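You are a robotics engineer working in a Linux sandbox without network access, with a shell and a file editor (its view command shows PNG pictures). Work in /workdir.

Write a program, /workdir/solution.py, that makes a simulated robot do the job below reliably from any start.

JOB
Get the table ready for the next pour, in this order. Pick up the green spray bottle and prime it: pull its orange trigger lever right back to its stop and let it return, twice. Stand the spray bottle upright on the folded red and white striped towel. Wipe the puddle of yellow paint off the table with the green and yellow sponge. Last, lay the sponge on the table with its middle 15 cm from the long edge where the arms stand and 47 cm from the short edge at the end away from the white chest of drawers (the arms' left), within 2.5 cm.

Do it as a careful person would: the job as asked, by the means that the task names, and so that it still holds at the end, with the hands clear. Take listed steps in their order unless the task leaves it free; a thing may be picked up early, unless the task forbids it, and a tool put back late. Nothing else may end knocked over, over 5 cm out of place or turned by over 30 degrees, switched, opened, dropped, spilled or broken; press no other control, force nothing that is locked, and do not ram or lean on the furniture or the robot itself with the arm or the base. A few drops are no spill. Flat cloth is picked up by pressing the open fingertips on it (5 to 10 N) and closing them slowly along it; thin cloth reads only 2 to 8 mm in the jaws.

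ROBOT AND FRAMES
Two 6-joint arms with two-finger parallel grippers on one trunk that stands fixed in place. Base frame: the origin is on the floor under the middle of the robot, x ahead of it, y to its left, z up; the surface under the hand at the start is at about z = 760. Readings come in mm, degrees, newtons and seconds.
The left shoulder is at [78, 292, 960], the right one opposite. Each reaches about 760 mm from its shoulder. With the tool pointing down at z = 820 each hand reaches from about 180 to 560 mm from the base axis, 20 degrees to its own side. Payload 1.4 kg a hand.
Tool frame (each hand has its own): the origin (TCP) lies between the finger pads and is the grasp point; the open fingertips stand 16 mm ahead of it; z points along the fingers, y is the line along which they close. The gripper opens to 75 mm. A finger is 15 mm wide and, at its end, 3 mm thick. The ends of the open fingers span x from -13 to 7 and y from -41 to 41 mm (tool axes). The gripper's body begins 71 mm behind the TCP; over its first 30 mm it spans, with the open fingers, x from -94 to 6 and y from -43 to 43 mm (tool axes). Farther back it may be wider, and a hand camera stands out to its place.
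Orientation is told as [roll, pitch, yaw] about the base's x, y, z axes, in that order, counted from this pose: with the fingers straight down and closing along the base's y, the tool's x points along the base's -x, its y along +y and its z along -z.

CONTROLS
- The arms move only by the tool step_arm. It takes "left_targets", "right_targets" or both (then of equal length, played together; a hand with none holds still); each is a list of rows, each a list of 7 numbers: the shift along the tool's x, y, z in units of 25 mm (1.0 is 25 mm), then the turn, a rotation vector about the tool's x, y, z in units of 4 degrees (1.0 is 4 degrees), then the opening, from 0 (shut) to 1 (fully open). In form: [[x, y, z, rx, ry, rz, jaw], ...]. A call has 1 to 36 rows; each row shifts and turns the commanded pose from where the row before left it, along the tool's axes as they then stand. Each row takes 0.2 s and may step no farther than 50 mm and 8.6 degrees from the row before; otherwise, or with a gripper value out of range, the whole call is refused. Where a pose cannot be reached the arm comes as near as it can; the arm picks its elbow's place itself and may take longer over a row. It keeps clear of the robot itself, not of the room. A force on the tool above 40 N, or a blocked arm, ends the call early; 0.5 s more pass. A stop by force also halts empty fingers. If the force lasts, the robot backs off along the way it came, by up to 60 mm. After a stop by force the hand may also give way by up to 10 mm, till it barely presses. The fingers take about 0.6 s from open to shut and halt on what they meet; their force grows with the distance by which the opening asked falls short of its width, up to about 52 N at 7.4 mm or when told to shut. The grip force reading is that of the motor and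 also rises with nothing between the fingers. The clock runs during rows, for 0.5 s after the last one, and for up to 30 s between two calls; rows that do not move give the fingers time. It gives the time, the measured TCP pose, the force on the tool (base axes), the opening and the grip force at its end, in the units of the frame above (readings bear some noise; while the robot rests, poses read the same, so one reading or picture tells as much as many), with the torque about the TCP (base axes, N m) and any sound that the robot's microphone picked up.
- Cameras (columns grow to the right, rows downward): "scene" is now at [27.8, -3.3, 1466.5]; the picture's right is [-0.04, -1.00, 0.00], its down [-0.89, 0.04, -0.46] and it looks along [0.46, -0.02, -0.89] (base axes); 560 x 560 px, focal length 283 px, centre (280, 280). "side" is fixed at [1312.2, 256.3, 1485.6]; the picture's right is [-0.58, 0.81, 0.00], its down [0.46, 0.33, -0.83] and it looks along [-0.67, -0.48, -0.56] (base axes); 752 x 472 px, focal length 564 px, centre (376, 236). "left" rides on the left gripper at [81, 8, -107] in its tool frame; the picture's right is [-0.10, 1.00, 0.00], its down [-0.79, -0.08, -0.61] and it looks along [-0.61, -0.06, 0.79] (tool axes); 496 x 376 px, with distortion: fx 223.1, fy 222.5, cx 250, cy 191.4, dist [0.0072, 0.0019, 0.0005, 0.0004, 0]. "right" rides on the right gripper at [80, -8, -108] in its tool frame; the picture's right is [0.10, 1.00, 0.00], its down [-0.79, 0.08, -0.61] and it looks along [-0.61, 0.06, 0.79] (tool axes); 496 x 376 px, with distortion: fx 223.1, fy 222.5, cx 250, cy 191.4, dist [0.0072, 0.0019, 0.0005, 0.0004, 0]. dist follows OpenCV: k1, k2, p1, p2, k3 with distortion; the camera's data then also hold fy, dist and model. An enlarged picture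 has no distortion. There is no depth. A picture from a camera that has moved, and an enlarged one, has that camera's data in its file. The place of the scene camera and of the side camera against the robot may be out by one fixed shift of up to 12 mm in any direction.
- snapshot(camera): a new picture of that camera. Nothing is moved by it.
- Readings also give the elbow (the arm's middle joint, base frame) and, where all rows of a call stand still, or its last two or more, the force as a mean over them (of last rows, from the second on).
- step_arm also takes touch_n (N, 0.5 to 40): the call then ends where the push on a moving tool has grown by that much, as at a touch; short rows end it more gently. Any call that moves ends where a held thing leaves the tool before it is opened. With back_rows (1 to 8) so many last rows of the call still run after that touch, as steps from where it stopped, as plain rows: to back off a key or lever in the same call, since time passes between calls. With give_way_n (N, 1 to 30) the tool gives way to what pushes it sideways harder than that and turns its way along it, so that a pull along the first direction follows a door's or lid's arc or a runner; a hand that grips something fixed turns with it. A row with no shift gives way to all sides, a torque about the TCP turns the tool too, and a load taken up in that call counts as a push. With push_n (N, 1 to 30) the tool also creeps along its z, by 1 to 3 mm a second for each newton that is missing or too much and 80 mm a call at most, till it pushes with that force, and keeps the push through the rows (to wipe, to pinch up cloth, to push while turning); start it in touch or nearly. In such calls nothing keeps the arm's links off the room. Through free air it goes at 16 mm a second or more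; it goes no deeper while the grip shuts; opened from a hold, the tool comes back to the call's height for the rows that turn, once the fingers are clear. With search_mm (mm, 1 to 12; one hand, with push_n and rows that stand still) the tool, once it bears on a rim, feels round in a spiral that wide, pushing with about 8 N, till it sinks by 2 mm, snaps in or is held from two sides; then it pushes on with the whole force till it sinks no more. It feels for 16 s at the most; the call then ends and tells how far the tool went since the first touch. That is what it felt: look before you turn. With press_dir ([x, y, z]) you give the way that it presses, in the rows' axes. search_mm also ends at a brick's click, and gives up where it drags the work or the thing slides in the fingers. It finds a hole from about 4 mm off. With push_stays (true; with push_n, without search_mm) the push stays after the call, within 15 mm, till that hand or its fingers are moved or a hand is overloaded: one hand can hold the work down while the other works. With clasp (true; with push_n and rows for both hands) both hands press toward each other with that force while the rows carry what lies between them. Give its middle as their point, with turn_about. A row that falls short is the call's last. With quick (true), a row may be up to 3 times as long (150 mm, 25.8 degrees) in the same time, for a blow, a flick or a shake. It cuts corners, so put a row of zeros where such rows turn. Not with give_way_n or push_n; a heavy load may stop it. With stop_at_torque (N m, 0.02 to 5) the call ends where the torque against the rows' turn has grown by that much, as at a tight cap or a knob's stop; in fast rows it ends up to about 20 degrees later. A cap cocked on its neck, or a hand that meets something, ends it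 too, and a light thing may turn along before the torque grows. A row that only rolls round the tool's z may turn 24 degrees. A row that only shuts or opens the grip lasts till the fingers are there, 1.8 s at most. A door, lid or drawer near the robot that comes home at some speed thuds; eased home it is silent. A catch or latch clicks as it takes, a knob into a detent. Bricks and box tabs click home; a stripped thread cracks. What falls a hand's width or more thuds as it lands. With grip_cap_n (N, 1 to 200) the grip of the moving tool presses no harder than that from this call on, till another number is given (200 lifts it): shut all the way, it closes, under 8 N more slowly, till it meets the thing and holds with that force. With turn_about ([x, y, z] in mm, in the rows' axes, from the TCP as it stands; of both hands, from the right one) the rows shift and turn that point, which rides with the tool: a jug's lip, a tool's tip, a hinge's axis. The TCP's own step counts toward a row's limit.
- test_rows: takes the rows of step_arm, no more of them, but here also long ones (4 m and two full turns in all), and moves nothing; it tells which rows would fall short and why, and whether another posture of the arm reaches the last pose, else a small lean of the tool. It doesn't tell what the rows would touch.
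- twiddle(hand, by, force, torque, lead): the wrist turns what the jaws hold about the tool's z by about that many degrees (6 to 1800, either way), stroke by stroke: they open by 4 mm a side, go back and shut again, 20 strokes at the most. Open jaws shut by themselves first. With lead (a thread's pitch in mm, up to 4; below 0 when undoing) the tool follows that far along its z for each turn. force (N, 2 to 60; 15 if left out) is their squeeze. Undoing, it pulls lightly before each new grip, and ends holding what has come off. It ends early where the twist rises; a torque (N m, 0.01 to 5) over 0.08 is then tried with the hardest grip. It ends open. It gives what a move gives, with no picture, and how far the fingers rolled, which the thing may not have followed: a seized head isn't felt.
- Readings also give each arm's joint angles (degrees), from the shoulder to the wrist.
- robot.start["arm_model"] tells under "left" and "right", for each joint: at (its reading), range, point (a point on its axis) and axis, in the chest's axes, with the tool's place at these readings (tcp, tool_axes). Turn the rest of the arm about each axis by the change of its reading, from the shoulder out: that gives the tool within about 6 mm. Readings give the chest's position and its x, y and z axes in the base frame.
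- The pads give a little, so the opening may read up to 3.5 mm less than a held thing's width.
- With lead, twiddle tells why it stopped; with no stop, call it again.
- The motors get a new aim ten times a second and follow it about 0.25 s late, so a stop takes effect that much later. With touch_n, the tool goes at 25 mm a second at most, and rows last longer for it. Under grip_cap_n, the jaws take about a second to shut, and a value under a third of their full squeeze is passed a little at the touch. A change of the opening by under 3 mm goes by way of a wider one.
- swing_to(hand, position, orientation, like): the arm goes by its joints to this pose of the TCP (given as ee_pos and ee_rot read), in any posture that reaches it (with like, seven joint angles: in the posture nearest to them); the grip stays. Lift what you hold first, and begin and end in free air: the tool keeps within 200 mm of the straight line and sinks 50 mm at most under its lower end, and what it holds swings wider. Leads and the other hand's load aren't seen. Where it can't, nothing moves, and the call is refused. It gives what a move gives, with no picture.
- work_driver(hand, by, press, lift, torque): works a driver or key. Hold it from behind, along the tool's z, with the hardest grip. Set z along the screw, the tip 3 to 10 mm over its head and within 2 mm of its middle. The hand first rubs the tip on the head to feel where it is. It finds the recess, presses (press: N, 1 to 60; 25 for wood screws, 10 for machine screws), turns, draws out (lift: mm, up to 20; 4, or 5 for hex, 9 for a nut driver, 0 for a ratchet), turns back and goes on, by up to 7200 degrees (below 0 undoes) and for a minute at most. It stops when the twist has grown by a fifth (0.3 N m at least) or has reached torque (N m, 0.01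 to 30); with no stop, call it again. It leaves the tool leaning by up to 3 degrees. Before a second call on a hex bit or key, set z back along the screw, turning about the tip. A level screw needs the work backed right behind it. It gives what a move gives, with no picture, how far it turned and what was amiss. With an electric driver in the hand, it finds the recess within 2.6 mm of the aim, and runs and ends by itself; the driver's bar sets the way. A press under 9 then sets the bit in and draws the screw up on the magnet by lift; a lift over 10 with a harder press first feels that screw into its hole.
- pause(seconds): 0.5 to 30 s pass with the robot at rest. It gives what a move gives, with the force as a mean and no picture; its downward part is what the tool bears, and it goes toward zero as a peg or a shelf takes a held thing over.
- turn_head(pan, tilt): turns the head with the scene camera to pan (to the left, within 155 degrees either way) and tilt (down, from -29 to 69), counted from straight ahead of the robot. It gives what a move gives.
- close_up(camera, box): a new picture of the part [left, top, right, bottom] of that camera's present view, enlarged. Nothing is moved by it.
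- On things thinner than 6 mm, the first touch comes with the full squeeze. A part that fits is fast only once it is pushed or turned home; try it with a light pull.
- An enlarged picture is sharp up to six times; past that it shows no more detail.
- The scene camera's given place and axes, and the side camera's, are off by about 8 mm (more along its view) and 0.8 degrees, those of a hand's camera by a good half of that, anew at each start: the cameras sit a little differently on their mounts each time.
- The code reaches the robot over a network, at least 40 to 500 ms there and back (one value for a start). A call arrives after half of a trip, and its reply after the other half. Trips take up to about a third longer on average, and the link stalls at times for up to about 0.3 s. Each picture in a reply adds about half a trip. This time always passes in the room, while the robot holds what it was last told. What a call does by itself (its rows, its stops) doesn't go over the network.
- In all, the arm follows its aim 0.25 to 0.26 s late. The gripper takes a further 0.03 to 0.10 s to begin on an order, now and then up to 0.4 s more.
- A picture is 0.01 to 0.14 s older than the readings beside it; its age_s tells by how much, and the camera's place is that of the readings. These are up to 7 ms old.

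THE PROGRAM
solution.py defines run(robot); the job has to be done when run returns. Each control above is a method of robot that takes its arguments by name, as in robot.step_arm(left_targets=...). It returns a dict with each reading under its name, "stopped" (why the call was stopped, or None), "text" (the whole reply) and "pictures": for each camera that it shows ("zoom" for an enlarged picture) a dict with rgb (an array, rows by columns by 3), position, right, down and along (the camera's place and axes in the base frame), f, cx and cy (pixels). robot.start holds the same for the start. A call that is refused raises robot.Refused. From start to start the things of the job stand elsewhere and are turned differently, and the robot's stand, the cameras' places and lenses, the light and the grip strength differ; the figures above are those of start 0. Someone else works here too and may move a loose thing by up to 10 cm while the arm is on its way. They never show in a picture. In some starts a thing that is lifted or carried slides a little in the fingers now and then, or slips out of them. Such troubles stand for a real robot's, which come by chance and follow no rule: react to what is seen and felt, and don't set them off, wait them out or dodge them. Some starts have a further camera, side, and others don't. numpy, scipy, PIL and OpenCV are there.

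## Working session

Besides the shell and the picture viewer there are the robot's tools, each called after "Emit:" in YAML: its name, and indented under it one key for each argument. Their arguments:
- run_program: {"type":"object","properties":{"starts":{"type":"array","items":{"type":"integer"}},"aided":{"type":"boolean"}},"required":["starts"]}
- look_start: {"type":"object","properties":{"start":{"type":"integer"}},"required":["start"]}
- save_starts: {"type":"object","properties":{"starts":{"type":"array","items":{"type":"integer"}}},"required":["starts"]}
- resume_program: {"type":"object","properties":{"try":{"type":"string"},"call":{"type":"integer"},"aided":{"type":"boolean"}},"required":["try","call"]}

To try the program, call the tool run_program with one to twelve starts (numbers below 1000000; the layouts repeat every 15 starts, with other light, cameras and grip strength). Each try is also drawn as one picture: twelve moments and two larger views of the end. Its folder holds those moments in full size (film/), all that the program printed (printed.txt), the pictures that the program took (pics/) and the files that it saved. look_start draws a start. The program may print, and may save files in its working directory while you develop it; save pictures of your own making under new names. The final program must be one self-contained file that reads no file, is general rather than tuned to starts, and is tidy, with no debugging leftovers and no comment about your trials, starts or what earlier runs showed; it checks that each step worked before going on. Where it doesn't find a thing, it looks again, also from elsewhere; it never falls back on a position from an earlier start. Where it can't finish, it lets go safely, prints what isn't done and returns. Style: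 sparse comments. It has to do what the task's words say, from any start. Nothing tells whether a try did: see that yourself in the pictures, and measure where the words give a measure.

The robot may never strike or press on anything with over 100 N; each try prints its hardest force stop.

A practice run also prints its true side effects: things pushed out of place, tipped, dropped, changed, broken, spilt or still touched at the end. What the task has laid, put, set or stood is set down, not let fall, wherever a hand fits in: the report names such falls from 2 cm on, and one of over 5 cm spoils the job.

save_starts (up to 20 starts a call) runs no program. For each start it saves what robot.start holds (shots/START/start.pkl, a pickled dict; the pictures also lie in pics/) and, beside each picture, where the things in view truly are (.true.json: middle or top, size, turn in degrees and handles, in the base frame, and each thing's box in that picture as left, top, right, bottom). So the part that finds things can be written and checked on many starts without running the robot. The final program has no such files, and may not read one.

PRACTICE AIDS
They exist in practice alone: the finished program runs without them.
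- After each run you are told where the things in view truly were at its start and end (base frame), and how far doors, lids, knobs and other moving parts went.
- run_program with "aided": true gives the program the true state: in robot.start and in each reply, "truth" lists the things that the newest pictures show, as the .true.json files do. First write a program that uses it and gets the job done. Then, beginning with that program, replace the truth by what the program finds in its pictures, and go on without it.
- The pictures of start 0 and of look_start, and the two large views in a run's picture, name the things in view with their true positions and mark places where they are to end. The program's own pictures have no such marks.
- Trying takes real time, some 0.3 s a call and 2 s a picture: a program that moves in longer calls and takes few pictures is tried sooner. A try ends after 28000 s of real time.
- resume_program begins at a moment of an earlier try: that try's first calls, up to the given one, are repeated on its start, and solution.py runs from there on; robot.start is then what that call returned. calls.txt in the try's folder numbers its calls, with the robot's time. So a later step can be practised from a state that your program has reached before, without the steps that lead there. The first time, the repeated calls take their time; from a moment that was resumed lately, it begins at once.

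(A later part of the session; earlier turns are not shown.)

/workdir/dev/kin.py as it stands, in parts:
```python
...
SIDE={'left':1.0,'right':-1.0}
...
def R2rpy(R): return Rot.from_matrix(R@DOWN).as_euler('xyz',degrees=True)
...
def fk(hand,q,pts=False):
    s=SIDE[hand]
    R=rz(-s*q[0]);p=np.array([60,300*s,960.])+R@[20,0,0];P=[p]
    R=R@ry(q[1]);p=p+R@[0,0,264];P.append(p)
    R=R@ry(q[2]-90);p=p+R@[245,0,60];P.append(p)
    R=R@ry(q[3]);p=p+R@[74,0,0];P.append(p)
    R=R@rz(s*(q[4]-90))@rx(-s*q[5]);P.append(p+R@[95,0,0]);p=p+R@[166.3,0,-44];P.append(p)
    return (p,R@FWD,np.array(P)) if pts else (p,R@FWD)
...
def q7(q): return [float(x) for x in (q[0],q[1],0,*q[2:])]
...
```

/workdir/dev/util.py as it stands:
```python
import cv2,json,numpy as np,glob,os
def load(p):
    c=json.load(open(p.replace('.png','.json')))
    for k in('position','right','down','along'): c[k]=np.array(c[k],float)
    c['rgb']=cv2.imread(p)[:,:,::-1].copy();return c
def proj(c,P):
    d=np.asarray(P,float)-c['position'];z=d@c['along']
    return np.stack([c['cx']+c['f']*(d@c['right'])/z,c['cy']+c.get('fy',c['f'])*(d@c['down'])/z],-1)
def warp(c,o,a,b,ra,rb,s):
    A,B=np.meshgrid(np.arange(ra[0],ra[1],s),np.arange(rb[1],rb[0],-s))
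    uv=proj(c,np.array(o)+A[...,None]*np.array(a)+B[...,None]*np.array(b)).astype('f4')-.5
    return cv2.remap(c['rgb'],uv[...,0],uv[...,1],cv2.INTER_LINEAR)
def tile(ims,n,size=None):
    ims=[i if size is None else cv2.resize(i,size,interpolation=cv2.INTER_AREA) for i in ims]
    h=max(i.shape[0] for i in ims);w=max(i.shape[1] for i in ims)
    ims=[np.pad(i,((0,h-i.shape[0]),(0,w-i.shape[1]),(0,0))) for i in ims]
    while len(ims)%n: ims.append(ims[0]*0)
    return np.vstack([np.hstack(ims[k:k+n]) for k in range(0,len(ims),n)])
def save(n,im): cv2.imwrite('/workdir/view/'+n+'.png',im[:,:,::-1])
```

View /workdir/view/a.png

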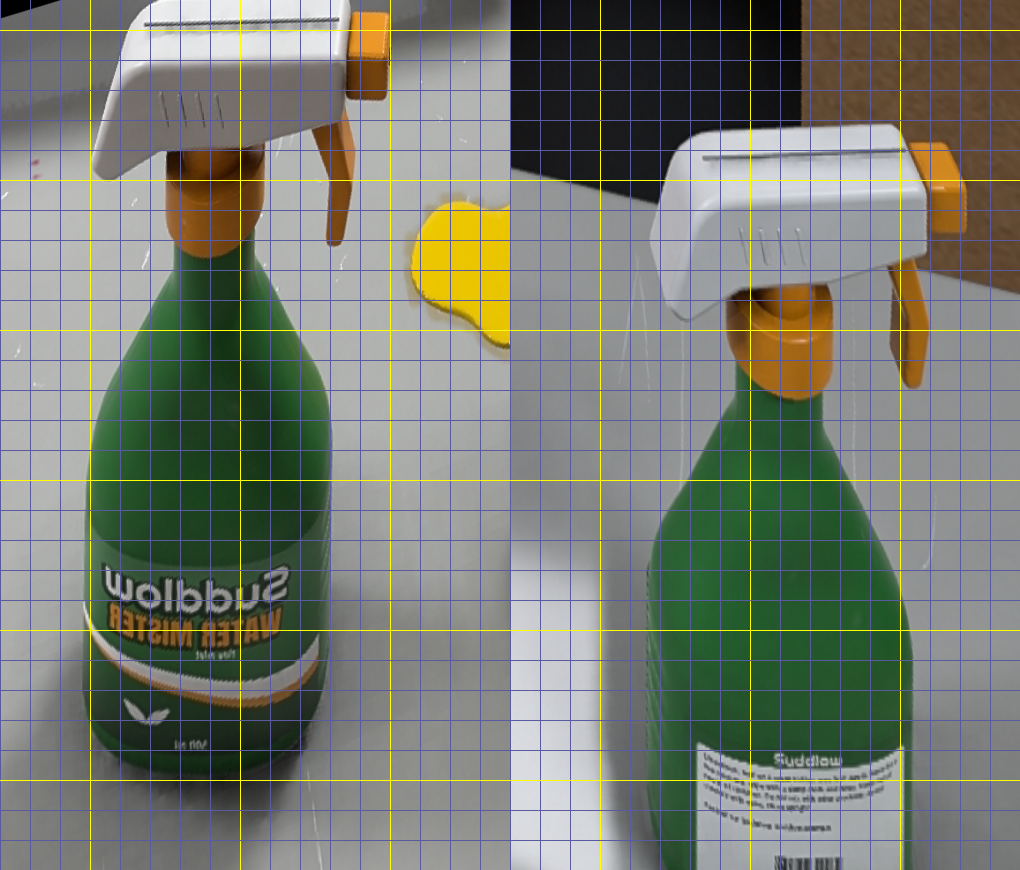

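```bash
cd /workdir && cat > dev/e2.py <<'E'
import pickle,json
def proj(c,P):
    d=np.asarray(P,float)-c['position'];z=d@c['along']
    return np.array([c['cx']+c['f']*(d@c['right'])/z,c['cy']+c['f']*(d@c['down'])/z])
def run(robot):
    out={}
    T={t['name']:t for t in robot.start['truth']}
    def go(h,q):
        p,R=fk(h,q);return robot.swing_to(hand=h,position=list(p),orientation=list(R2rpy(R)),like=q7(q))
    def zoom(name,c,P,mm):
        u=proj(c,P);w=max(47,mm*c['f']/((np.array(P)-c['position'])@c['along']))
        u=np.clip(u,w,560-w)
        r=robot.close_up(camera='scene',box=[int(u[0]-w),int(u[1]-w),int(u[0]+w),int(u[1]+w)]);out[name]=r['pictures']['zoom']
    for h in SIDE: go(h,[-10,-15,85,50,90,0])
    r=robot.turn_head(pan=0,tilt=62);print(list(r['pictures']))
    c=(r['pictures'] or robot.snapshot(camera='scene')['pictures'])['scene'];out['scene']=c
    zoom('bottle',c,T['small spray bottle']['centre'],120)
    zoom('sponge',c,T['sponge']['centre'],100)
    zoom('towel',c,T['folded tea towel']['centre'],130)
    r=robot.turn_head(pan=35,tilt=62)
    out['left']=(r['pictures'] or robot.snapshot(camera='scene')['pictures'])['scene']
    go('left',[25,-25,85,50,90,0])
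    out['left2']=robot.snapshot(camera='scene')['pictures']['scene']
    out['truth']=T
    pickle.dump(out,open('survey.pkl','wb'))
E
cat dev/kin.py dev/e2.py > solution.py
```

```text
(no output)
```

Emit:
run_program:
  starts: [0,1,2,3,5,6,7,8,9,10,11,13]
  aided: true

```text
start 0: the program ran to its end; ended at 8 s after 11 calls; force stops 0; side effects: sponge was laid on the spill, not wiped over it; picture: runs/003_start0/film.png
truly, at the start (base frame, mm): small spray bottle middle [489.0, 43.0, 872.0], turned -145.0 degrees; small spray bottle trigger middle [514.0, 61.0, 940.0], turned to -0.0 degrees (shut 0.0, open 20.0); folded tea towel middle [625.0, -235.0, 768.0], turned 18.0 degrees; sponge middle [293.0, 140.0, 776.0]; table front edge top [605.0, -244.0, 760.0], turned -45.0 degrees; stand cup middle [540.0, 291.0, 786.0], turned -35.0 degrees; dryer switch middle [254.0, 507.0, 788.0], slid to -0.0 (shut 0.0, open 16.0); hair dryer middle [286.0, 482.0, 789.0], turned -58.0 degrees
truly, at the end (base frame, mm): small spray bottle middle [489.0, 43.0, 872.0], turned -145.0 degrees; small spray bottle trigger middle [514.0, 61.0, 940.0], turned to -0.0 degrees (shut 0.0, open 20.0); folded tea towel middle [625.0, -235.0, 768.0], turned 18.0 degrees; sponge middle [293.0, 140.0, 776.0]; table front edge top [605.0, -244.0, 760.0], turned -45.0 degrees
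truly, parts that move: small spray bottle trigger turns from 0 (shut) to 20 (open) degrees: -0 at the start, -0 to -0 on the way, -0 at the end; dryer switch slides from 0 (shut) to 16 (open) mm: -0 at the start, -0 to -0 on the way, -0 at the end
[]

start 1: the program ran to its end; ended at 7 s after 11 calls; force stops 0; side effects: sponge was laid on the spill, not wiped over it; picture: runs/003_start1/film.png
truly, at the start (base frame, mm): small spray bottle middle [405.0, 26.0, 872.0], turned -58.0 degrees; small spray bottle trigger middle [388.0, 52.0, 940.0], turned to -0.0 degrees (shut 0.0, open 20.0); folded tea towel middle [641.0, -161.0, 768.0], turned 21.0 degrees; sponge middle [286.0, 170.0, 776.0]; table front edge top [605.0, -173.0, 760.0], turned -45.0 degrees; stand cup middle [540.0, 361.0, 786.0], turned -35.0 degrees; hair dryer middle [286.0, 552.0, 789.0], turned -58.0 degrees
truly, at the end (base frame, mm): small spray bottle middle [405.0, 26.0, 872.0], turned -58.0 degrees; small spray bottle trigger middle [388.0, 52.0, 940.0], turned to -0.0 degrees (shut 0.0, open 20.0); folded tea towel middle [641.0, -161.0, 768.0], turned 21.0 degrees; sponge middle [286.0, 170.0, 776.0]; table front edge top [605.0, -173.0, 760.0], turned -45.0 degrees
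truly, parts that move: small spray bottle trigger turns from 0 (shut) to 20 (open) degrees: -0 at the start, -0 to -0 on the way, -0 at the end
[]

start 2: the program ran to its end; ended at 8 s after 11 calls; force stops 0; side effects: sponge was laid on the spill, not wiped over it; picture: runs/003_start2/film.png
truly, at the start (base frame, mm): small spray bottle middle [393.0, 74.0, 872.0], turned 11.0 degrees; small spray bottle trigger middle [363.0, 69.0, 940.0], turned to -0.0 degrees (shut 0.0, open 20.0); folded tea towel middle [423.0, -187.0, 768.0], turned -178.0 degrees; sponge middle [442.0, 209.0, 776.0]; table front edge top [355.0, -300.0, 760.0], turned -90.0 degrees; stand cup middle [687.0, 123.0, 786.0], turned -80.0 degrees
truly, at the end (base frame, mm): small spray bottle middle [393.0, 74.0, 872.0], turned 11.0 degrees; small spray bottle trigger middle [363.0, 69.0, 940.0], turned to -0.0 degrees (shut 0.0, open 20.0); folded tea towel middle [423.0, -187.0, 768.0], turned -178.0 degrees; sponge middle [442.0, 209.0, 776.0]; table front edge top [355.0, -300.0, 760.0], turned -90.0 degrees
truly, parts that move: small spray bottle trigger turns from 0 (shut) to 20 (open) degrees: -0 at the start, -0 to -0 on the way, -0 at the end
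[]

start 3: the program ran to its end; ended at 12 s after 11 calls; force stops 0; side effects: sponge was laid on the spill, not wiped over it; picture: runs/003_start3/film.png
truly, at the start (base frame, mm): small spray bottle middle [453.0, -8.0, 872.0], turned 12.0 degrees; small spray bottle trigger middle [423.0, -14.0, 940.0], turned to -0.0 degrees (shut 0.0, open 20.0); folded tea towel middle [588.0, -220.0, 768.0], turned 10.0 degrees; sponge middle [339.0, 55.0, 776.0]; table front edge top [605.0, -244.0, 760.0], turned -45.0 degrees; stand cup middle [540.0, 291.0, 786.0], turned -35.0 degrees; dryer switch middle [254.0, 507.0, 788.0], slid to -0.0 (shut 0.0, open 16.0)
truly, at the end (base frame, mm): small spray bottle middle [453.0, -8.0, 872.0], turned 12.0 degrees; small spray bottle trigger middle [423.0, -14.0, 940.0], turned to -0.0 degrees (shut 0.0, open 20.0); folded tea towel middle [588.0, -220.0, 768.0], turned 10.0 degrees; sponge middle [339.0, 55.0, 776.0]; table front edge top [605.0, -244.0, 760.0], turned -45.0 degrees
truly, parts that move: small spray bottle trigger turns from 0 (shut) to 20 (open) degrees: -0 at the start, -0 to -0 on the way, -0 at the end; dryer switch slides from 0 (shut) to 16 (open) mm: -0 at the start, -0 to -0 on the way, -0 at the end
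[]

start 5: the program ran to its end; ended at 8 s after 11 calls; force stops 0; side effects: sponge was laid on the spill, not wiped over it; picture: runs/003_start5/film.png
truly, at the start (base frame, mm): small spray bottle middle [431.0, 46.0, 872.0], turned 52.0 degrees; small spray bottle trigger middle [412.0, 22.0, 940.0], turned to -0.0 degrees (shut 0.0, open 20.0); folded tea towel middle [433.0, -177.0, 768.0], turned -138.0 degrees; sponge middle [473.0, 173.0, 776.0]; table front edge top [405.0, -300.0, 760.0], turned -90.0 degrees
truly, at the end (base frame, mm): small spray bottle middle [431.0, 46.0, 872.0], turned 52.0 degrees; small spray bottle trigger middle [412.0, 22.0, 940.0], turned to -0.0 degrees (shut 0.0, open 20.0); folded tea towel middle [433.0, -177.0, 768.0], turned -138.0 degrees; sponge middle [473.0, 173.0, 776.0]; table front edge top [405.0, -300.0, 760.0], turned -90.0 degrees
truly, parts that move: small spray bottle trigger turns from 0 (shut) to 20 (open) degrees: -0 at the start, -0 to -0 on the way, -0 at the end
[]

start 6: the program ran to its end; ended at 7 s after 11 calls; force stops 0; side effects: sponge was laid on the spill, not wiped over it; picture: runs/003_start6/film.png
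truly, at the start (base frame, mm): small spray bottle middle [451.0, 31.0, 872.0], turned -51.0 degrees; small spray bottle trigger middle [432.0, 54.0, 940.0], turned to -0.0 degrees (shut 0.0, open 20.0); folded tea towel middle [441.0, -270.0, 768.0], turned 177.0 degrees; sponge middle [377.0, 203.0, 776.0]; table front edge top [405.0, -250.0, 760.0], turned -90.0 degrees
truly, at the end (base frame, mm): small spray bottle middle [451.0, 31.0, 872.0], turned -51.0 degrees; small spray bottle trigger middle [432.0, 54.0, 940.0], turned to -0.0 degrees (shut 0.0, open 20.0); folded tea towel middle [441.0, -270.0, 768.0], turned 177.0 degrees; sponge middle [377.0, 203.0, 776.0]; table front edge top [405.0, -250.0, 760.0], turned -90.0 degrees
truly, parts that move: small spray bottle trigger turns from 0 (shut) to 20 (open) degrees: -0 at the start, -0 to -0 on the way, -0 at the end
[]

start 7: the program ran to its end; ended at 9 s after 11 calls; force stops 0; side effects: sponge was laid on the spill, not wiped over it; picture: runs/003_start7/film.png
truly, at the start (base frame, mm): small spray bottle middle [501.0, -7.0, 872.0], turned 172.0 degrees; small spray bottle trigger middle [532.0, -11.0, 940.0], turned to -0.0 degrees (shut 0.0, open 20.0); folded tea towel middle [447.0, -306.0, 768.0], turned 140.0 degrees; sponge middle [431.0, 225.0, 776.0]; table front edge top [405.0, -300.0, 760.0], turned -90.0 degrees
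truly, at the end (base frame, mm): small spray bottle middle [501.0, -7.0, 872.0], turned 172.0 degrees; small spray bottle trigger middle [532.0, -11.0, 940.0], turned to -0.0 degrees (shut 0.0, open 20.0); folded tea towel middle [447.0, -306.0, 768.0], turned 140.0 degrees; sponge middle [431.0, 225.0, 776.0]; table front edge top [405.0, -300.0, 760.0], turned -90.0 degrees
truly, parts that move: small spray bottle trigger turns from 0 (shut) to 20 (open) degrees: -0 at the start, -0 to -0 on the way, -0 at the end
[]

start 8: the program ran to its end; ended at 8 s after 11 calls; force stops 0; side effects: sponge was laid on the spill, not wiped over it; picture: runs/003_start8/film.png
truly, at the start (base frame, mm): small spray bottle middle [353.0, -64.0, 872.0], turned 156.0 degrees; small spray bottle trigger middle [381.0, -76.0, 940.0], turned to -0.0 degrees (shut 0.0, open 20.0); folded tea towel middle [405.0, -271.0, 768.0], turned -140.0 degrees; sponge middle [367.0, 146.0, 776.0]; table front edge top [355.0, -300.0, 760.0], turned -90.0 degrees; teal paint bottle middle [724.0, -208.0, 870.0], turned -91.0 degrees; gold paint bottle middle [723.0, -253.0, 870.0], turned -91.0 degrees
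truly, at the end (base frame, mm): small spray bottle middle [353.0, -64.0, 872.0], turned 156.0 degrees; small spray bottle trigger middle [381.0, -76.0, 940.0], turned to -0.0 degrees (shut 0.0, open 20.0); folded tea towel middle [405.0, -271.0, 768.0], turned -140.0 degrees; sponge middle [367.0, 146.0, 776.0]; table front edge top [355.0, -300.0, 760.0], turned -90.0 degrees
truly, parts that move: small spray bottle trigger turns from 0 (shut) to 20 (open) degrees: -0 at the start, -0 to -0 on the way, -0 at the end
[]

start 9: the program ran to its end; ended at 9 s after 11 calls; force stops 0; side effects: sponge was laid on the spill, not wiped over it; picture: runs/003_start9/film.png
truly, at the start (base frame, mm): small spray bottle middle [412.0, 0.0, 872.0], turned 0.0 degrees; small spray bottle trigger middle [381.0, 0.0, 940.0], turned to -0.0 degrees (shut 0.0, open 20.0); folded tea towel middle [298.0, -172.0, 768.0], turned -111.0 degrees; sponge middle [328.0, 93.0, 776.0]; table front edge top [305.0, -300.0, 760.0], turned -90.0 degrees; stand cup middle [638.0, 123.0, 786.0], turned -80.0 degrees; teal paint bottle middle [674.0, -208.0, 870.0], turned -91.0 degrees
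truly, at the end (base frame, mm): small spray bottle middle [412.0, 0.0, 872.0], turned 0.0 degrees; small spray bottle trigger middle [381.0, 0.0, 940.0], turned to -0.0 degrees (shut 0.0, open 20.0); folded tea towel middle [298.0, -172.0, 768.0], turned -111.0 degrees; sponge middle [328.0, 93.0, 776.0]; table front edge top [305.0, -300.0, 760.0], turned -90.0 degrees; green paint bottle middle [673.0, -341.0, 870.0], turned -91.0 degrees; dark blue paint bottle middle [675.0, -391.0, 870.0], turned -92.0 degrees; cream paint bottle middle [674.0, -297.0, 870.0], turned -91.0 degrees; gold paint bottle middle [673.0, -252.0, 870.0], turned -91.0 degrees; teal paint bottle middle [674.0, -208.0, 870.0], turned -91.0 degrees
truly, parts that move: small spray bottle trigger turns from 0 (shut) to 20 (open) degrees: -0 at the start, -0 to -0 on the way, -0 at the end
[]

start 10: the program ran to its end; ended at 7 s after 11 calls; force stops 0; side effects: sponge was laid on the spill, not wiped over it; picture: runs/003_start10/film.png
truly, at the start (base frame, mm): small spray bottle middle [422.0, -1.0, 872.0], turned -24.0 degrees; small spray bottle trigger middle [394.0, 12.0, 940.0], turned to -0.0 degrees (shut 0.0, open 20.0); folded tea towel middle [374.0, -219.0, 768.0], turned -66.0 degrees; sponge middle [347.0, 119.0, 776.0]; table front edge top [355.0, -300.0, 760.0], turned -90.0 degrees
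truly, at the end (base frame, mm): small spray bottle middle [422.0, -1.0, 872.0], turned -24.0 degrees; small spray bottle trigger middle [394.0, 12.0, 940.0], turned to -0.0 degrees (shut 0.0, open 20.0); folded tea towel middle [374.0, -219.0, 768.0], turned -66.0 degrees; sponge middle [347.0, 119.0, 776.0]; table front edge top [355.0, -300.0, 760.0], turned -90.0 degrees; green paint bottle middle [723.0, -341.0, 870.0], turned -91.0 degrees; dark blue paint bottle middle [725.0, -391.0, 870.0], turned -92.0 degrees; cream paint bottle middle [724.0, -297.0, 870.0], turned -91.0 degrees
truly, parts that move: small spray bottle trigger turns from 0 (shut) to 20 (open) degrees: -0 at the start, -0 to -0 on the way, -0 at the end
[]

start 11: the program ran to its end; ended at 8 s after 11 calls; force stops 0; side effects: sponge was laid on the spill, not wiped over it; picture: runs/003_start11/film.png
truly, at the start (base frame, mm): small spray bottle middle [325.0, 81.0, 872.0], turned -106.0 degrees; small spray bottle trigger middle [334.0, 111.0, 940.0], turned to -0.0 degrees (shut 0.0, open 20.0); folded tea towel middle [408.0, -101.0, 768.0], turned 129.0 degrees; sponge middle [361.0, 231.0, 776.0]; table front edge top [305.0, -250.0, 760.0], turned -90.0 degrees; stand cup middle [638.0, 173.0, 786.0], turned -80.0 degrees; teal paint bottle middle [674.0, -158.0, 870.0], turned -91.0 degrees; gold paint bottle middle [673.0, -202.0, 870.0], turned -91.0 degrees
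truly, at the end (base frame, mm): small spray bottle middle [325.0, 81.0, 872.0], turned -106.0 degrees; small spray bottle trigger middle [334.0, 111.0, 940.0], turned to -0.0 degrees (shut 0.0, open 20.0); folded tea towel middle [408.0, -101.0, 768.0], turned 129.0 degrees; sponge middle [361.0, 231.0, 776.0]; table front edge top [305.0, -250.0, 760.0], turned -90.0 degrees; dark blue paint bottle middle [675.0, -341.0, 870.0], turned -92.0 degrees; green paint bottle middle [673.0, -291.0, 870.0], turned -91.0 degrees; cream paint bottle middle [674.0, -247.0, 870.0], turned -91.0 degrees; gold paint bottle middle [673.0, -202.0, 870.0], turned -91.0 degrees
truly, parts that move: small spray bottle trigger turns from 0 (shut) to 20 (open) degrees: -0 at the start, -0 to -0 on the way, -0 at the end
[]

start 13: the program ran to its end; ended at 10 s after 11 calls; force stops 0; side effects: sponge was laid on the spill, not wiped over it; picture: runs/003_start13/film.png
truly, at the start (base frame, mm): small spray bottle middle [346.0, 49.0, 872.0], turned 67.0 degrees; small spray bottle trigger middle [334.0, 21.0, 940.0], turned to -0.0 degrees (shut 0.0, open 20.0); folded tea towel middle [429.0, -123.0, 768.0], turned -94.0 degrees; sponge middle [364.0, 288.0, 776.0]; table front edge top [355.0, -250.0, 760.0], turned -90.0 degrees; stand cup middle [688.0, 173.0, 786.0], turned -80.0 degrees
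truly, at the end (base frame, mm): small spray bottle middle [346.0, 49.0, 872.0], turned 67.0 degrees; small spray bottle trigger middle [334.0, 21.0, 940.0], turned to -0.0 degrees (shut 0.0, open 20.0); folded tea towel middle [429.0, -123.0, 768.0], turned -94.0 degrees; sponge middle [364.0, 288.0, 776.0]; table front edge top [355.0, -250.0, 760.0], turned -90.0 degrees
truly, parts that move: small spray bottle trigger turns from 0 (shut) to 20 (open) degrees: -0 at the start, -0 to -0 on the way, -0 at the end
[]
```

```bash
cd /workdir/dev; cat > t3.py <<'E'
from util import *
import pickle
S={s:pickle.load(open(f'../runs/003_start{s}/survey.pkl','rb')) for s in (0,1,9)}
save('a',tile([S[s][k]['rgb'] for s in S for k in('scene','left','left2')],3))
E
python3 t3.py
```

```text
(no output)
```

View /workdir/view/a.png

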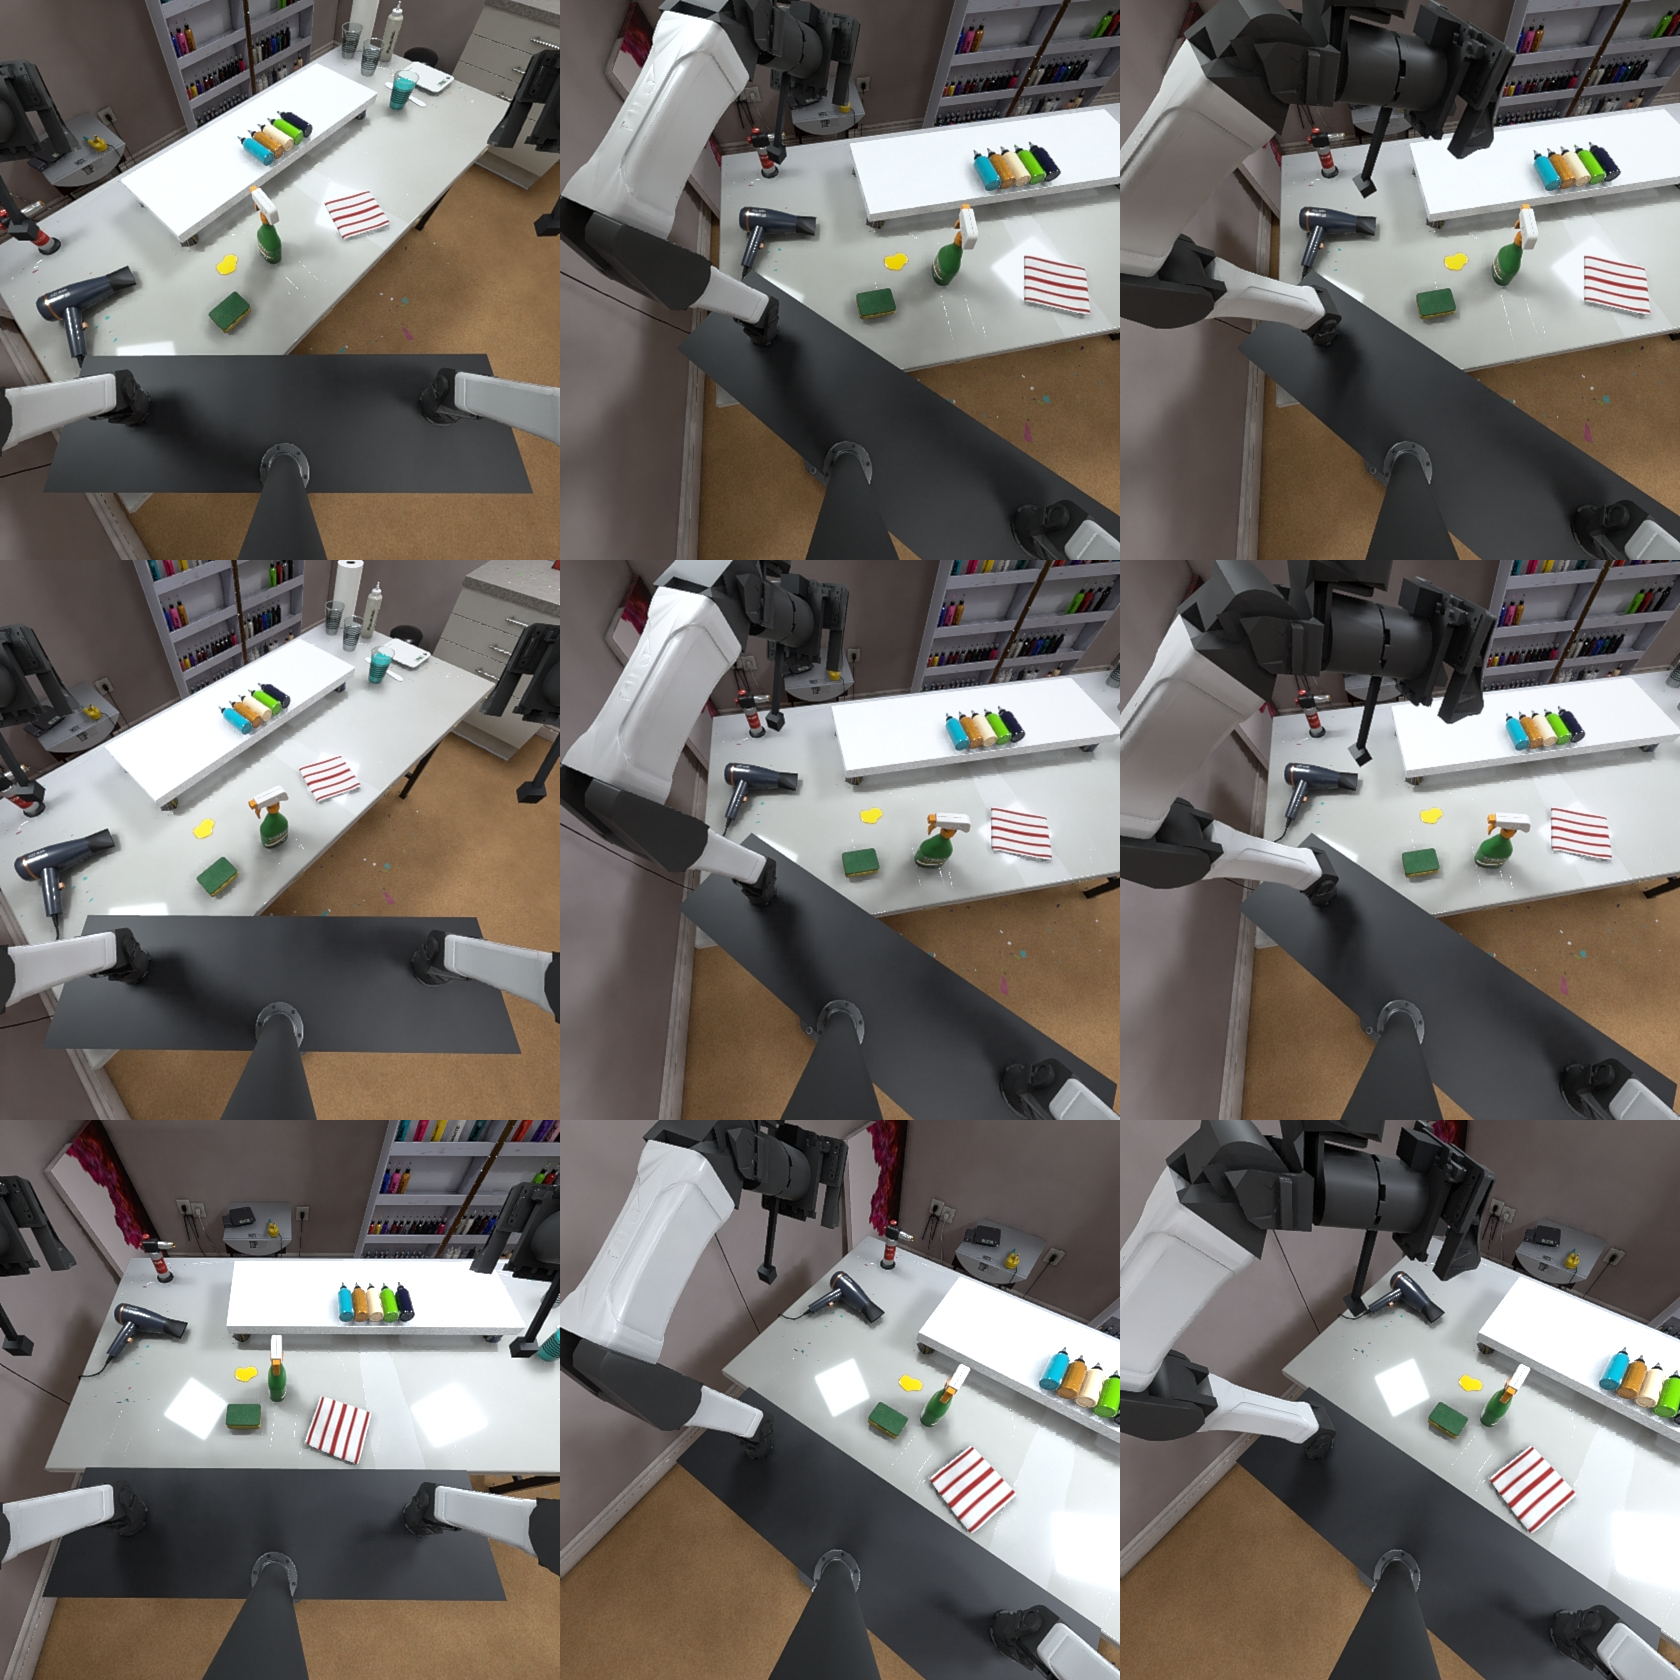

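```bash
cd /workdir/dev; cat > t4.py <<'E'
from util import *
import pickle
from scipy.optimize import least_squares
from scipy.ndimage import map_coordinates,gaussian_filter1d
np.set_printoptions(precision=1,suppress=True,linewidth=170)
D=[pickle.load(open(f'../shots/{s}/start.pkl','rb')) for s in range(20)]
ims=[]
for z0 in(860,880,900):
  acc=[]
  for cam in('scene','side'):
    w=[warp(d['pictures'][cam],[0,0,z0],[0,-1,0],[1,0,0],(-600,600),(-250,250),1.5).astype('f4') for d in D]
    im=np.median(w,0);im=np.clip(im*1.8,0,255).astype('u1')
    for y in(-450,0,450): cv2.line(im,(int((600-y)/1.5),0),(int((600-y)/1.5),400),(255,255,0))
    for x in(-100,0,150): cv2.line(im,(0,int((250-x)/1.5)),(900,int((250-x)/1.5)),(255,255,0))
    ims.append(im)
save('a',tile(ims,2))
E
python3 t4.py
```

```text
(no output)
```

View /workdir/view/a.png

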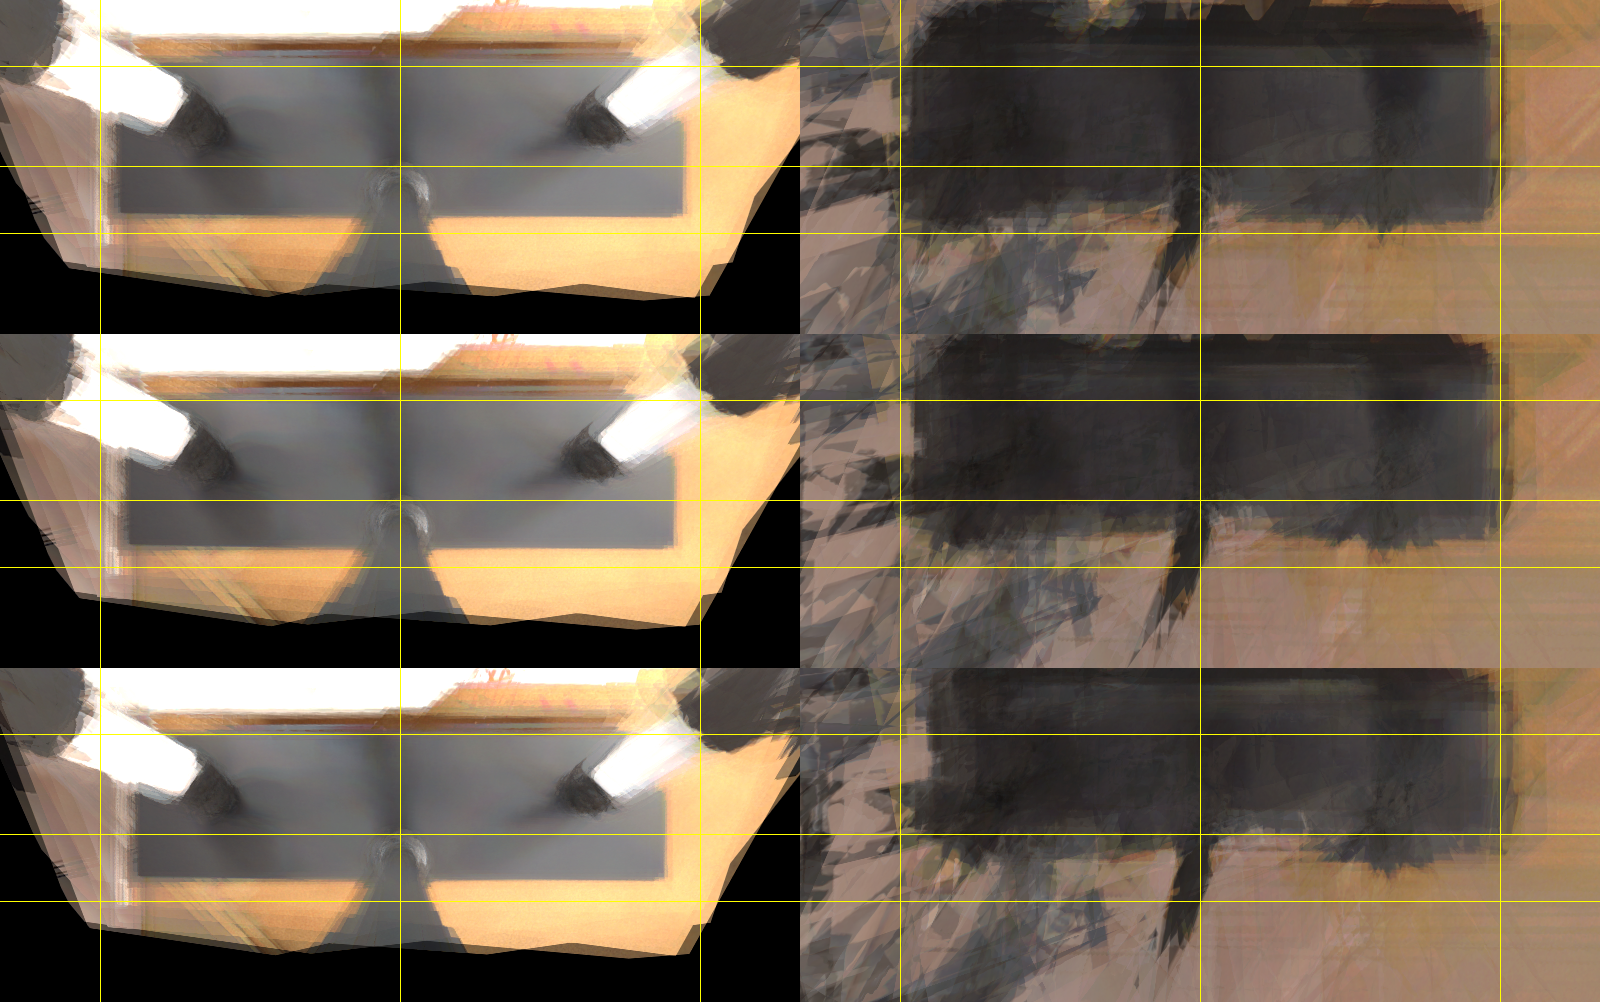

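```bash
cd /workdir/dev; cat > p_cam.py <<'E'
import cv2
import numpy as np
from scipy.ndimage import gaussian_filter1d, map_coordinates
from scipy.optimize import least_squares
from scipy.spatial.transform import Rotation as Rot

TABLE_Z = 760.0
UP = np.array([0.0, 0.0, 1.0])
PLATE = dict(back=-72.0, front=163.0, half=425.0, z=860.0)


def unit(v):
    return np.asarray(v, float) / np.linalg.norm(v)


def turn(vec_deg):
    return Rot.from_rotvec(np.radians(vec_deg)).as_matrix()


def heading(deg):
    return np.array([np.cos(np.radians(deg)), np.sin(np.radians(deg)), 0.0])


def azimuth(v):
    return float(np.degrees(np.arctan2(v[1], v[0])))


def wrap(deg, period=360.0):
    return (deg + period / 2) % period - period / 2


class View:
    """A picture with its pinhole camera; the axes' columns are right, down and along."""

    def __init__(self, pic):
        self.rgb = np.ascontiguousarray(pic['rgb'])
        self.pos = np.array(pic['position'], float)
        self.axes = Rot.from_matrix(np.array([pic['right'], pic['down'], pic['along']], float).T).as_matrix()
        self.f = np.array([pic['f'], pic.get('fy', pic['f'])], float)
        self.c = np.array([pic['cx'], pic['cy']], float)
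        if pic.get('dist') is not None:
            K = np.array([[self.f[0], 0, self.c[0] - .5], [0, self.f[1], self.c[1] - .5], [0, 0, 1]])
            self.rgb = cv2.undistort(self.rgb, K, np.array(pic['dist'], float))
        self.size = np.array(self.rgb.shape[1::-1])

    def moved(self, pos, axes):
        other = object.__new__(View)
        other.__dict__.update(self.__dict__, pos=pos, axes=axes)
        return other

    def corrected(self, fix):
        return self.moved(self.pos + self.axes @ fix[:3], self.axes @ turn(fix[3:]))

    def depth(self, P):
        return (np.asarray(P, float) - self.pos) @ self.axes[:, 2]

    def project(self, P):
        d = (np.asarray(P, float) - self.pos) @ self.axes
        return self.c + self.f * d[..., :2] / np.maximum(d[..., 2:], 1.0)

    def rays(self, uv):
        xy = (np.asarray(uv, float) - self.c) / self.f
        return np.concatenate([xy, np.ones_like(xy[..., :1])], -1) @ self.axes.T

    def on_plane(self, uv, z):
        d = self.rays(uv)
        return self.pos + d * ((z - self.pos[2]) / np.minimum(d[..., 2:], -1e-3))

    def inside(self, uv, border=0):
        return ((uv > border) & (uv < self.size - border)).all(-1)


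def sample(img, uv, order=1):
    return map_coordinates(img, [uv[..., 1] - .5, uv[..., 0] - .5], order=order, mode='nearest')


def trace_edge(view, img, a, b, outward, reach, least):
    """Pixels of the straight edge near the line a-b at which img rises outward."""
    P = a + np.linspace(0, 1, 120)[:, None] * (b - a)
    uv = view.project(P)
    keep = view.inside(uv, reach + 3) & (view.depth(P) > 100)
    if keep.sum() < 12:
        return np.zeros((0, 2))
    P, uv = P[keep], uv[keep]
    t = unit(uv[-1] - uv[0])
    n = np.array([-t[1], t[0]])
    n *= np.sign(n @ (view.project(P[0] + outward) - uv[0]))
    offs = np.arange(-reach - 2, reach + 2.01, .25)
    rise = gaussian_filter1d(sample(img, uv[:, None] + offs[:, None] * n), 3, axis=1, order=1) * 4
    vote = np.clip(rise / least, 0, None) ** .5
    rows, s = np.arange(len(uv)), (uv - uv[0]) @ t / np.linalg.norm(uv[-1] - uv[0])
    ends = np.arange(8, len(offs) - 8, 2)
    cols = np.rint(ends[:, None, None] * (1 - s) + ends[None, :, None] * s).astype(int)
    best = cols.reshape(-1, len(s))[np.minimum(vote, 1 + .2 * vote)[rows, cols].sum(-1).argmax()]
    found = []
    for i, k in zip(rows, best):
        k += rise[i, k - 5:k + 6].argmax() - 5
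        lo, mid, hi = rise[i, k - 1:k + 2]
        if mid > least and mid >= max(lo, hi):
            found.append(uv[i] + n * (offs[k] + .125 * (lo - hi) / min(lo - 2 * mid + hi, -1e-6)))
    return np.array(found).reshape(-1, 2)


def off_line(view, uv, a, b):
    """Signed pixel distances of uv from the picture of the line a-b."""
    n = np.cross(a - view.pos, b - view.pos) @ view.axes
    return (view.rays(uv) @ view.axes) @ n / np.linalg.norm(n[:2]) * view.f[0]


def plate_edges():
    back, front, half, z = (PLATE[k] for k in ('back', 'front', 'half', 'z'))
    c = np.array([[back, half, z], [back, -half, z], [front, -half, z], [front, half, z]])
    return [(c[i], c[(i + 1) % 4], heading(180 + 90 * i)) for i in range(4)]


def calibrate(views):
    """The head camera's mounting error, from the outline of the robot's own base plate."""
    edges = plate_edges()
    images = [v.rgb.astype('f4') @ np.array([1.3, .4, -.7], 'f4') for v in views]
    spread = np.array([7, 7, 9, .7, .7, .7])
    fix, marks = np.zeros(6), []
    for reach, which in ((14, (0, 1, 3)), (4, (0, 1, 2, 3)), (2, (0, 1, 2, 3))):
        marks = [(v, k, trace_edge(v.corrected(fix), img, *edges[k], reach, 4.0))
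                 for v, img in zip(views, images) for k in which]

        def misfit(x):
            return np.concatenate([off_line(v.corrected(x), uv, *edges[k][:2]) / .3 for v, k, uv in marks] + [x / spread])

        fix = least_squares(misfit, least_squares(misfit, fix, loss='soft_l1').x, loss='cauchy', f_scale=1.5).x
    support = [sum((abs(off_line(v.corrected(fix), uv, *edges[k][:2])) < .8).sum() for v, j, uv in marks if j == k)
               for k in range(4)]
    return fix, support, marks
E
cat > t5.py <<'E'
from p_cam import *
import pickle,glob,util,time
np.set_printoptions(precision=2,suppress=True,linewidth=170)
S={s:pickle.load(open(f'../runs/003_start{s}/survey.pkl','rb')) for s in (0,1,2,3,5,6,7,8,9,10,11,13)}
F=[];ALL=[]
for s,d in S.items():
    a,b=View(d['scene']),View(d['left'])
    t=time.time();f1,n1,m1=calibrate([a]);f2,n2,m2=calibrate([b]);f,n,m=calibrate([a,b])
    print(s,f1,n1,f2-f1,n2,round(time.time()-t,1));F.append(f);ALL.append(m)
print(np.mean(F,0),np.std(F,0))
pickle.dump((F,ALL),open('marks.pkl','wb'))
E
python3 t5.py
```

```text
0 [10.28 -1.45  4.4  -0.74 -1.26  0.84] [np.int64(107), np.int64(77), np.int64(61), np.int64(42)] [29.66  6.42 54.16 -2.17 -4.15  2.76] [np.int64(58), np.int64(0), np.int64(3), np.int64(39)] 0.4
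1 [16.49  2.95  0.82  0.26 -1.2   0.34] [np.int64(108), np.int64(76), np.int64(56), np.int64(53)] [-10.13   5.19   2.35   0.02   0.42  -0.31] [np.int64(63), np.int64(0), np.int64(112), np.int64(55)] 0.4
2 [-12.84  -5.53  14.5   -0.5    1.13   0.11] [np.int64(110), np.int64(65), np.int64(72), np.int64(75)] [13.2  15.11 -9.72  1.24 -0.08  0.2 ] [np.int64(85), np.int64(29), np.int64(76), np.int64(73)] 0.5
3 [12.59 -6.02  7.78 -0.8  -0.58 -0.02] [np.int64(106), np.int64(77), np.int64(51), np.int64(46)] [ -8.33  13.57 103.44  -2.69  -3.46   2.17] [np.int64(55), np.int64(0), np.int64(11), np.int64(35)] 0.6
5 [-9.34 -5.37  1.83  0.18 -0.73 -1.04] [np.int64(110), np.int64(74), np.int64(35), np.int64(78)] [ 6.77 -4.67  5.95 -0.59  0.12 -0.15] [np.int64(77), np.int64(14), np.int64(22), np.int64(70)] 0.5
6 [ 5.92  6.95  7.77  0.49 -0.42  0.39] [np.int64(109), np.int64(66), np.int64(80), np.int64(76)] [ 7.33  2.94 -4.95  0.13 -0.39  0.29] [np.int64(80), np.int64(8), np.int64(78), np.int64(71)] 0.4
7 [-10.25  -8.97  25.78  -0.75   0.53  -0.54] [np.int64(110), np.int64(71), np.int64(101), np.int64(77)] [16.1   2.22 -2.04 -0.1  -0.54  0.38] [np.int64(77), np.int64(15), np.int64(52), np.int64(75)] 0.6
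8 [ 5.61  3.96  5.53  0.5   0.48 -0.34] [np.int64(108), np.int64(68), np.int64(37), np.int64(75)] [ 1.5  -5.62  4.63 -0.86 -0.26  0.09] [np.int64(84), np.int64(19), np.int64(35), np.int64(73)] 0.5
9 [23.55  6.09  1.41 -0.49 -0.81  0.23] [np.int64(109), np.int64(63), np.int64(58), np.int64(73)] [-19.33   2.24   1.64  -0.22   0.92  -0.51] [np.int64(69), np.int64(13), np.int64(119), np.int64(73)] 0.7
10 [ 1.3  -6.33  2.29 -0.43  1.33 -1.06] [np.int64(108), np.int64(68), np.int64(24), np.int64(74)] [ 8.87  1.79  1.74 -0.26 -0.3   0.15] [np.int64(66), np.int64(10), np.int64(14), np.int64(70)] 0.5
11 [15.5   1.35 -4.07 -0.29 -0.67  0.8 ] [np.int64(109), np.int64(61), np.int64(76), np.int64(75)] [-16.53   6.3   -1.99   0.11   1.01  -0.43] [np.int64(57), np.int64(18), np.int64(120), np.int64(75)] 0.4
13 [  6.65   6.18 -10.75   1.15   0.    -0.63] [np.int64(108), np.int64(60), np.int64(70), np.int64(74)] [ 4.02  3.56 -2.47  0.03 -0.32  0.11] [np.int64(66), np.int64(7), np.int64(61), np.int64(73)] 0.5
[-4.01 -6.38  9.54 -0.87  0.37 -0.35] [10.03 10.43 11.04  1.01  0.89  0.5 ]
```

```bash
cd /workdir/dev; cat > t6.py <<'E'
from p_cam import *
import pickle,glob,util,time
np.set_printoptions(precision=2,suppress=True,linewidth=170)
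ims=[]
for s in (0,9,7):
    d=pickle.load(open(f'../runs/003_start{s}/survey.pkl','rb'))
    v=View(d['scene']);f,n,m=calibrate([v]);im=cv2.resize(v.rgb,None,fx=3,fy=3,interpolation=cv2.INTER_CUBIC)
    E=plate_edges()
    for _,k,uv in m:
        r=off_line(v.corrected(f),uv,*E[k][:2]);print(s,k,r[::6])
        for p in uv: cv2.circle(im,tuple(int(x) for x in p*3),2,(255,0,0),-1)
    ims.append(im[1000:1520])
util.save('a',np.vstack(ims))
E
python3 t6.py
```

```text
0 0 [ 0.13  0.18  0.17  0.18  0.02  0.06  0.15  0.1   0.08  0.08  0.04  0.06 -0.01  0.06  0.18  0.14  0.23  0.25]
0 1 [ 0.31 -0.01 -0.01 -0.11 -0.04  0.01 -0.04  0.09 -0.1  -1.11 -0.2  -0.19 -0.19 -0.29]
0 2 [-0.69  0.04  0.09  0.28  0.39  0.61  0.56  0.34  0.73  0.6   0.56  0.77  0.95  1.03  1.21  1.21  1.32  1.09  1.22  1.47]
0 3 [ 0.1  -0.19 -0.04 -0.35 -0.16  0.21 -0.03 -0.08]
9 0 [ 0.35  0.2   0.27  0.22 -0.02 -0.11 -0.04  0.28  0.12  0.17  0.08  0.18  0.13  0.14 -0.13  0.14  0.23  0.19  0.44]
9 1 [ 0.45 -0.   -0.14  0.01  0.    0.   -0.05  0.19  0.01 -0.61 -1.26 -0.38 -0.72]
9 2 [-0.35 -0.07  0.15  0.37  0.33  0.46  0.43  0.51  0.48  0.64  0.91  1.13  1.1   1.27  1.23  1.35  1.36  1.49  1.73  1.95]
9 3 [ 0.08  0.06 -0.18 -0.47  0.07 -0.09 -0.3  -0.16  0.01  0.06 -0.05  0.09 -0.14]
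7 0 [ 0.52  0.03  0.04  0.04  0.05  0.06  0.08  0.05  0.02 -0.    0.08  0.03  0.02  0.06  0.04  0.07  0.06  0.05  0.08]
7 1 [ 0.63  0.15 -0.01  0.05  0.   -0.04 -0.18 -0.06 -0.58 -0.81  0.16 -0.08  0.14]
7 2 [ 0.79  0.31  0.44  0.45  0.37 -0.17 -0.14  0.46  0.05 -0.02 -0.24 -0.25 -0.55  0.26  0.58  0.51  0.43  0.25]
7 3 [-0.08  0.22 -0.21 -0.06  0.57  0.03 -0.   -0.2  -0.1   0.04 -0.21  0.03 -0.08]
```

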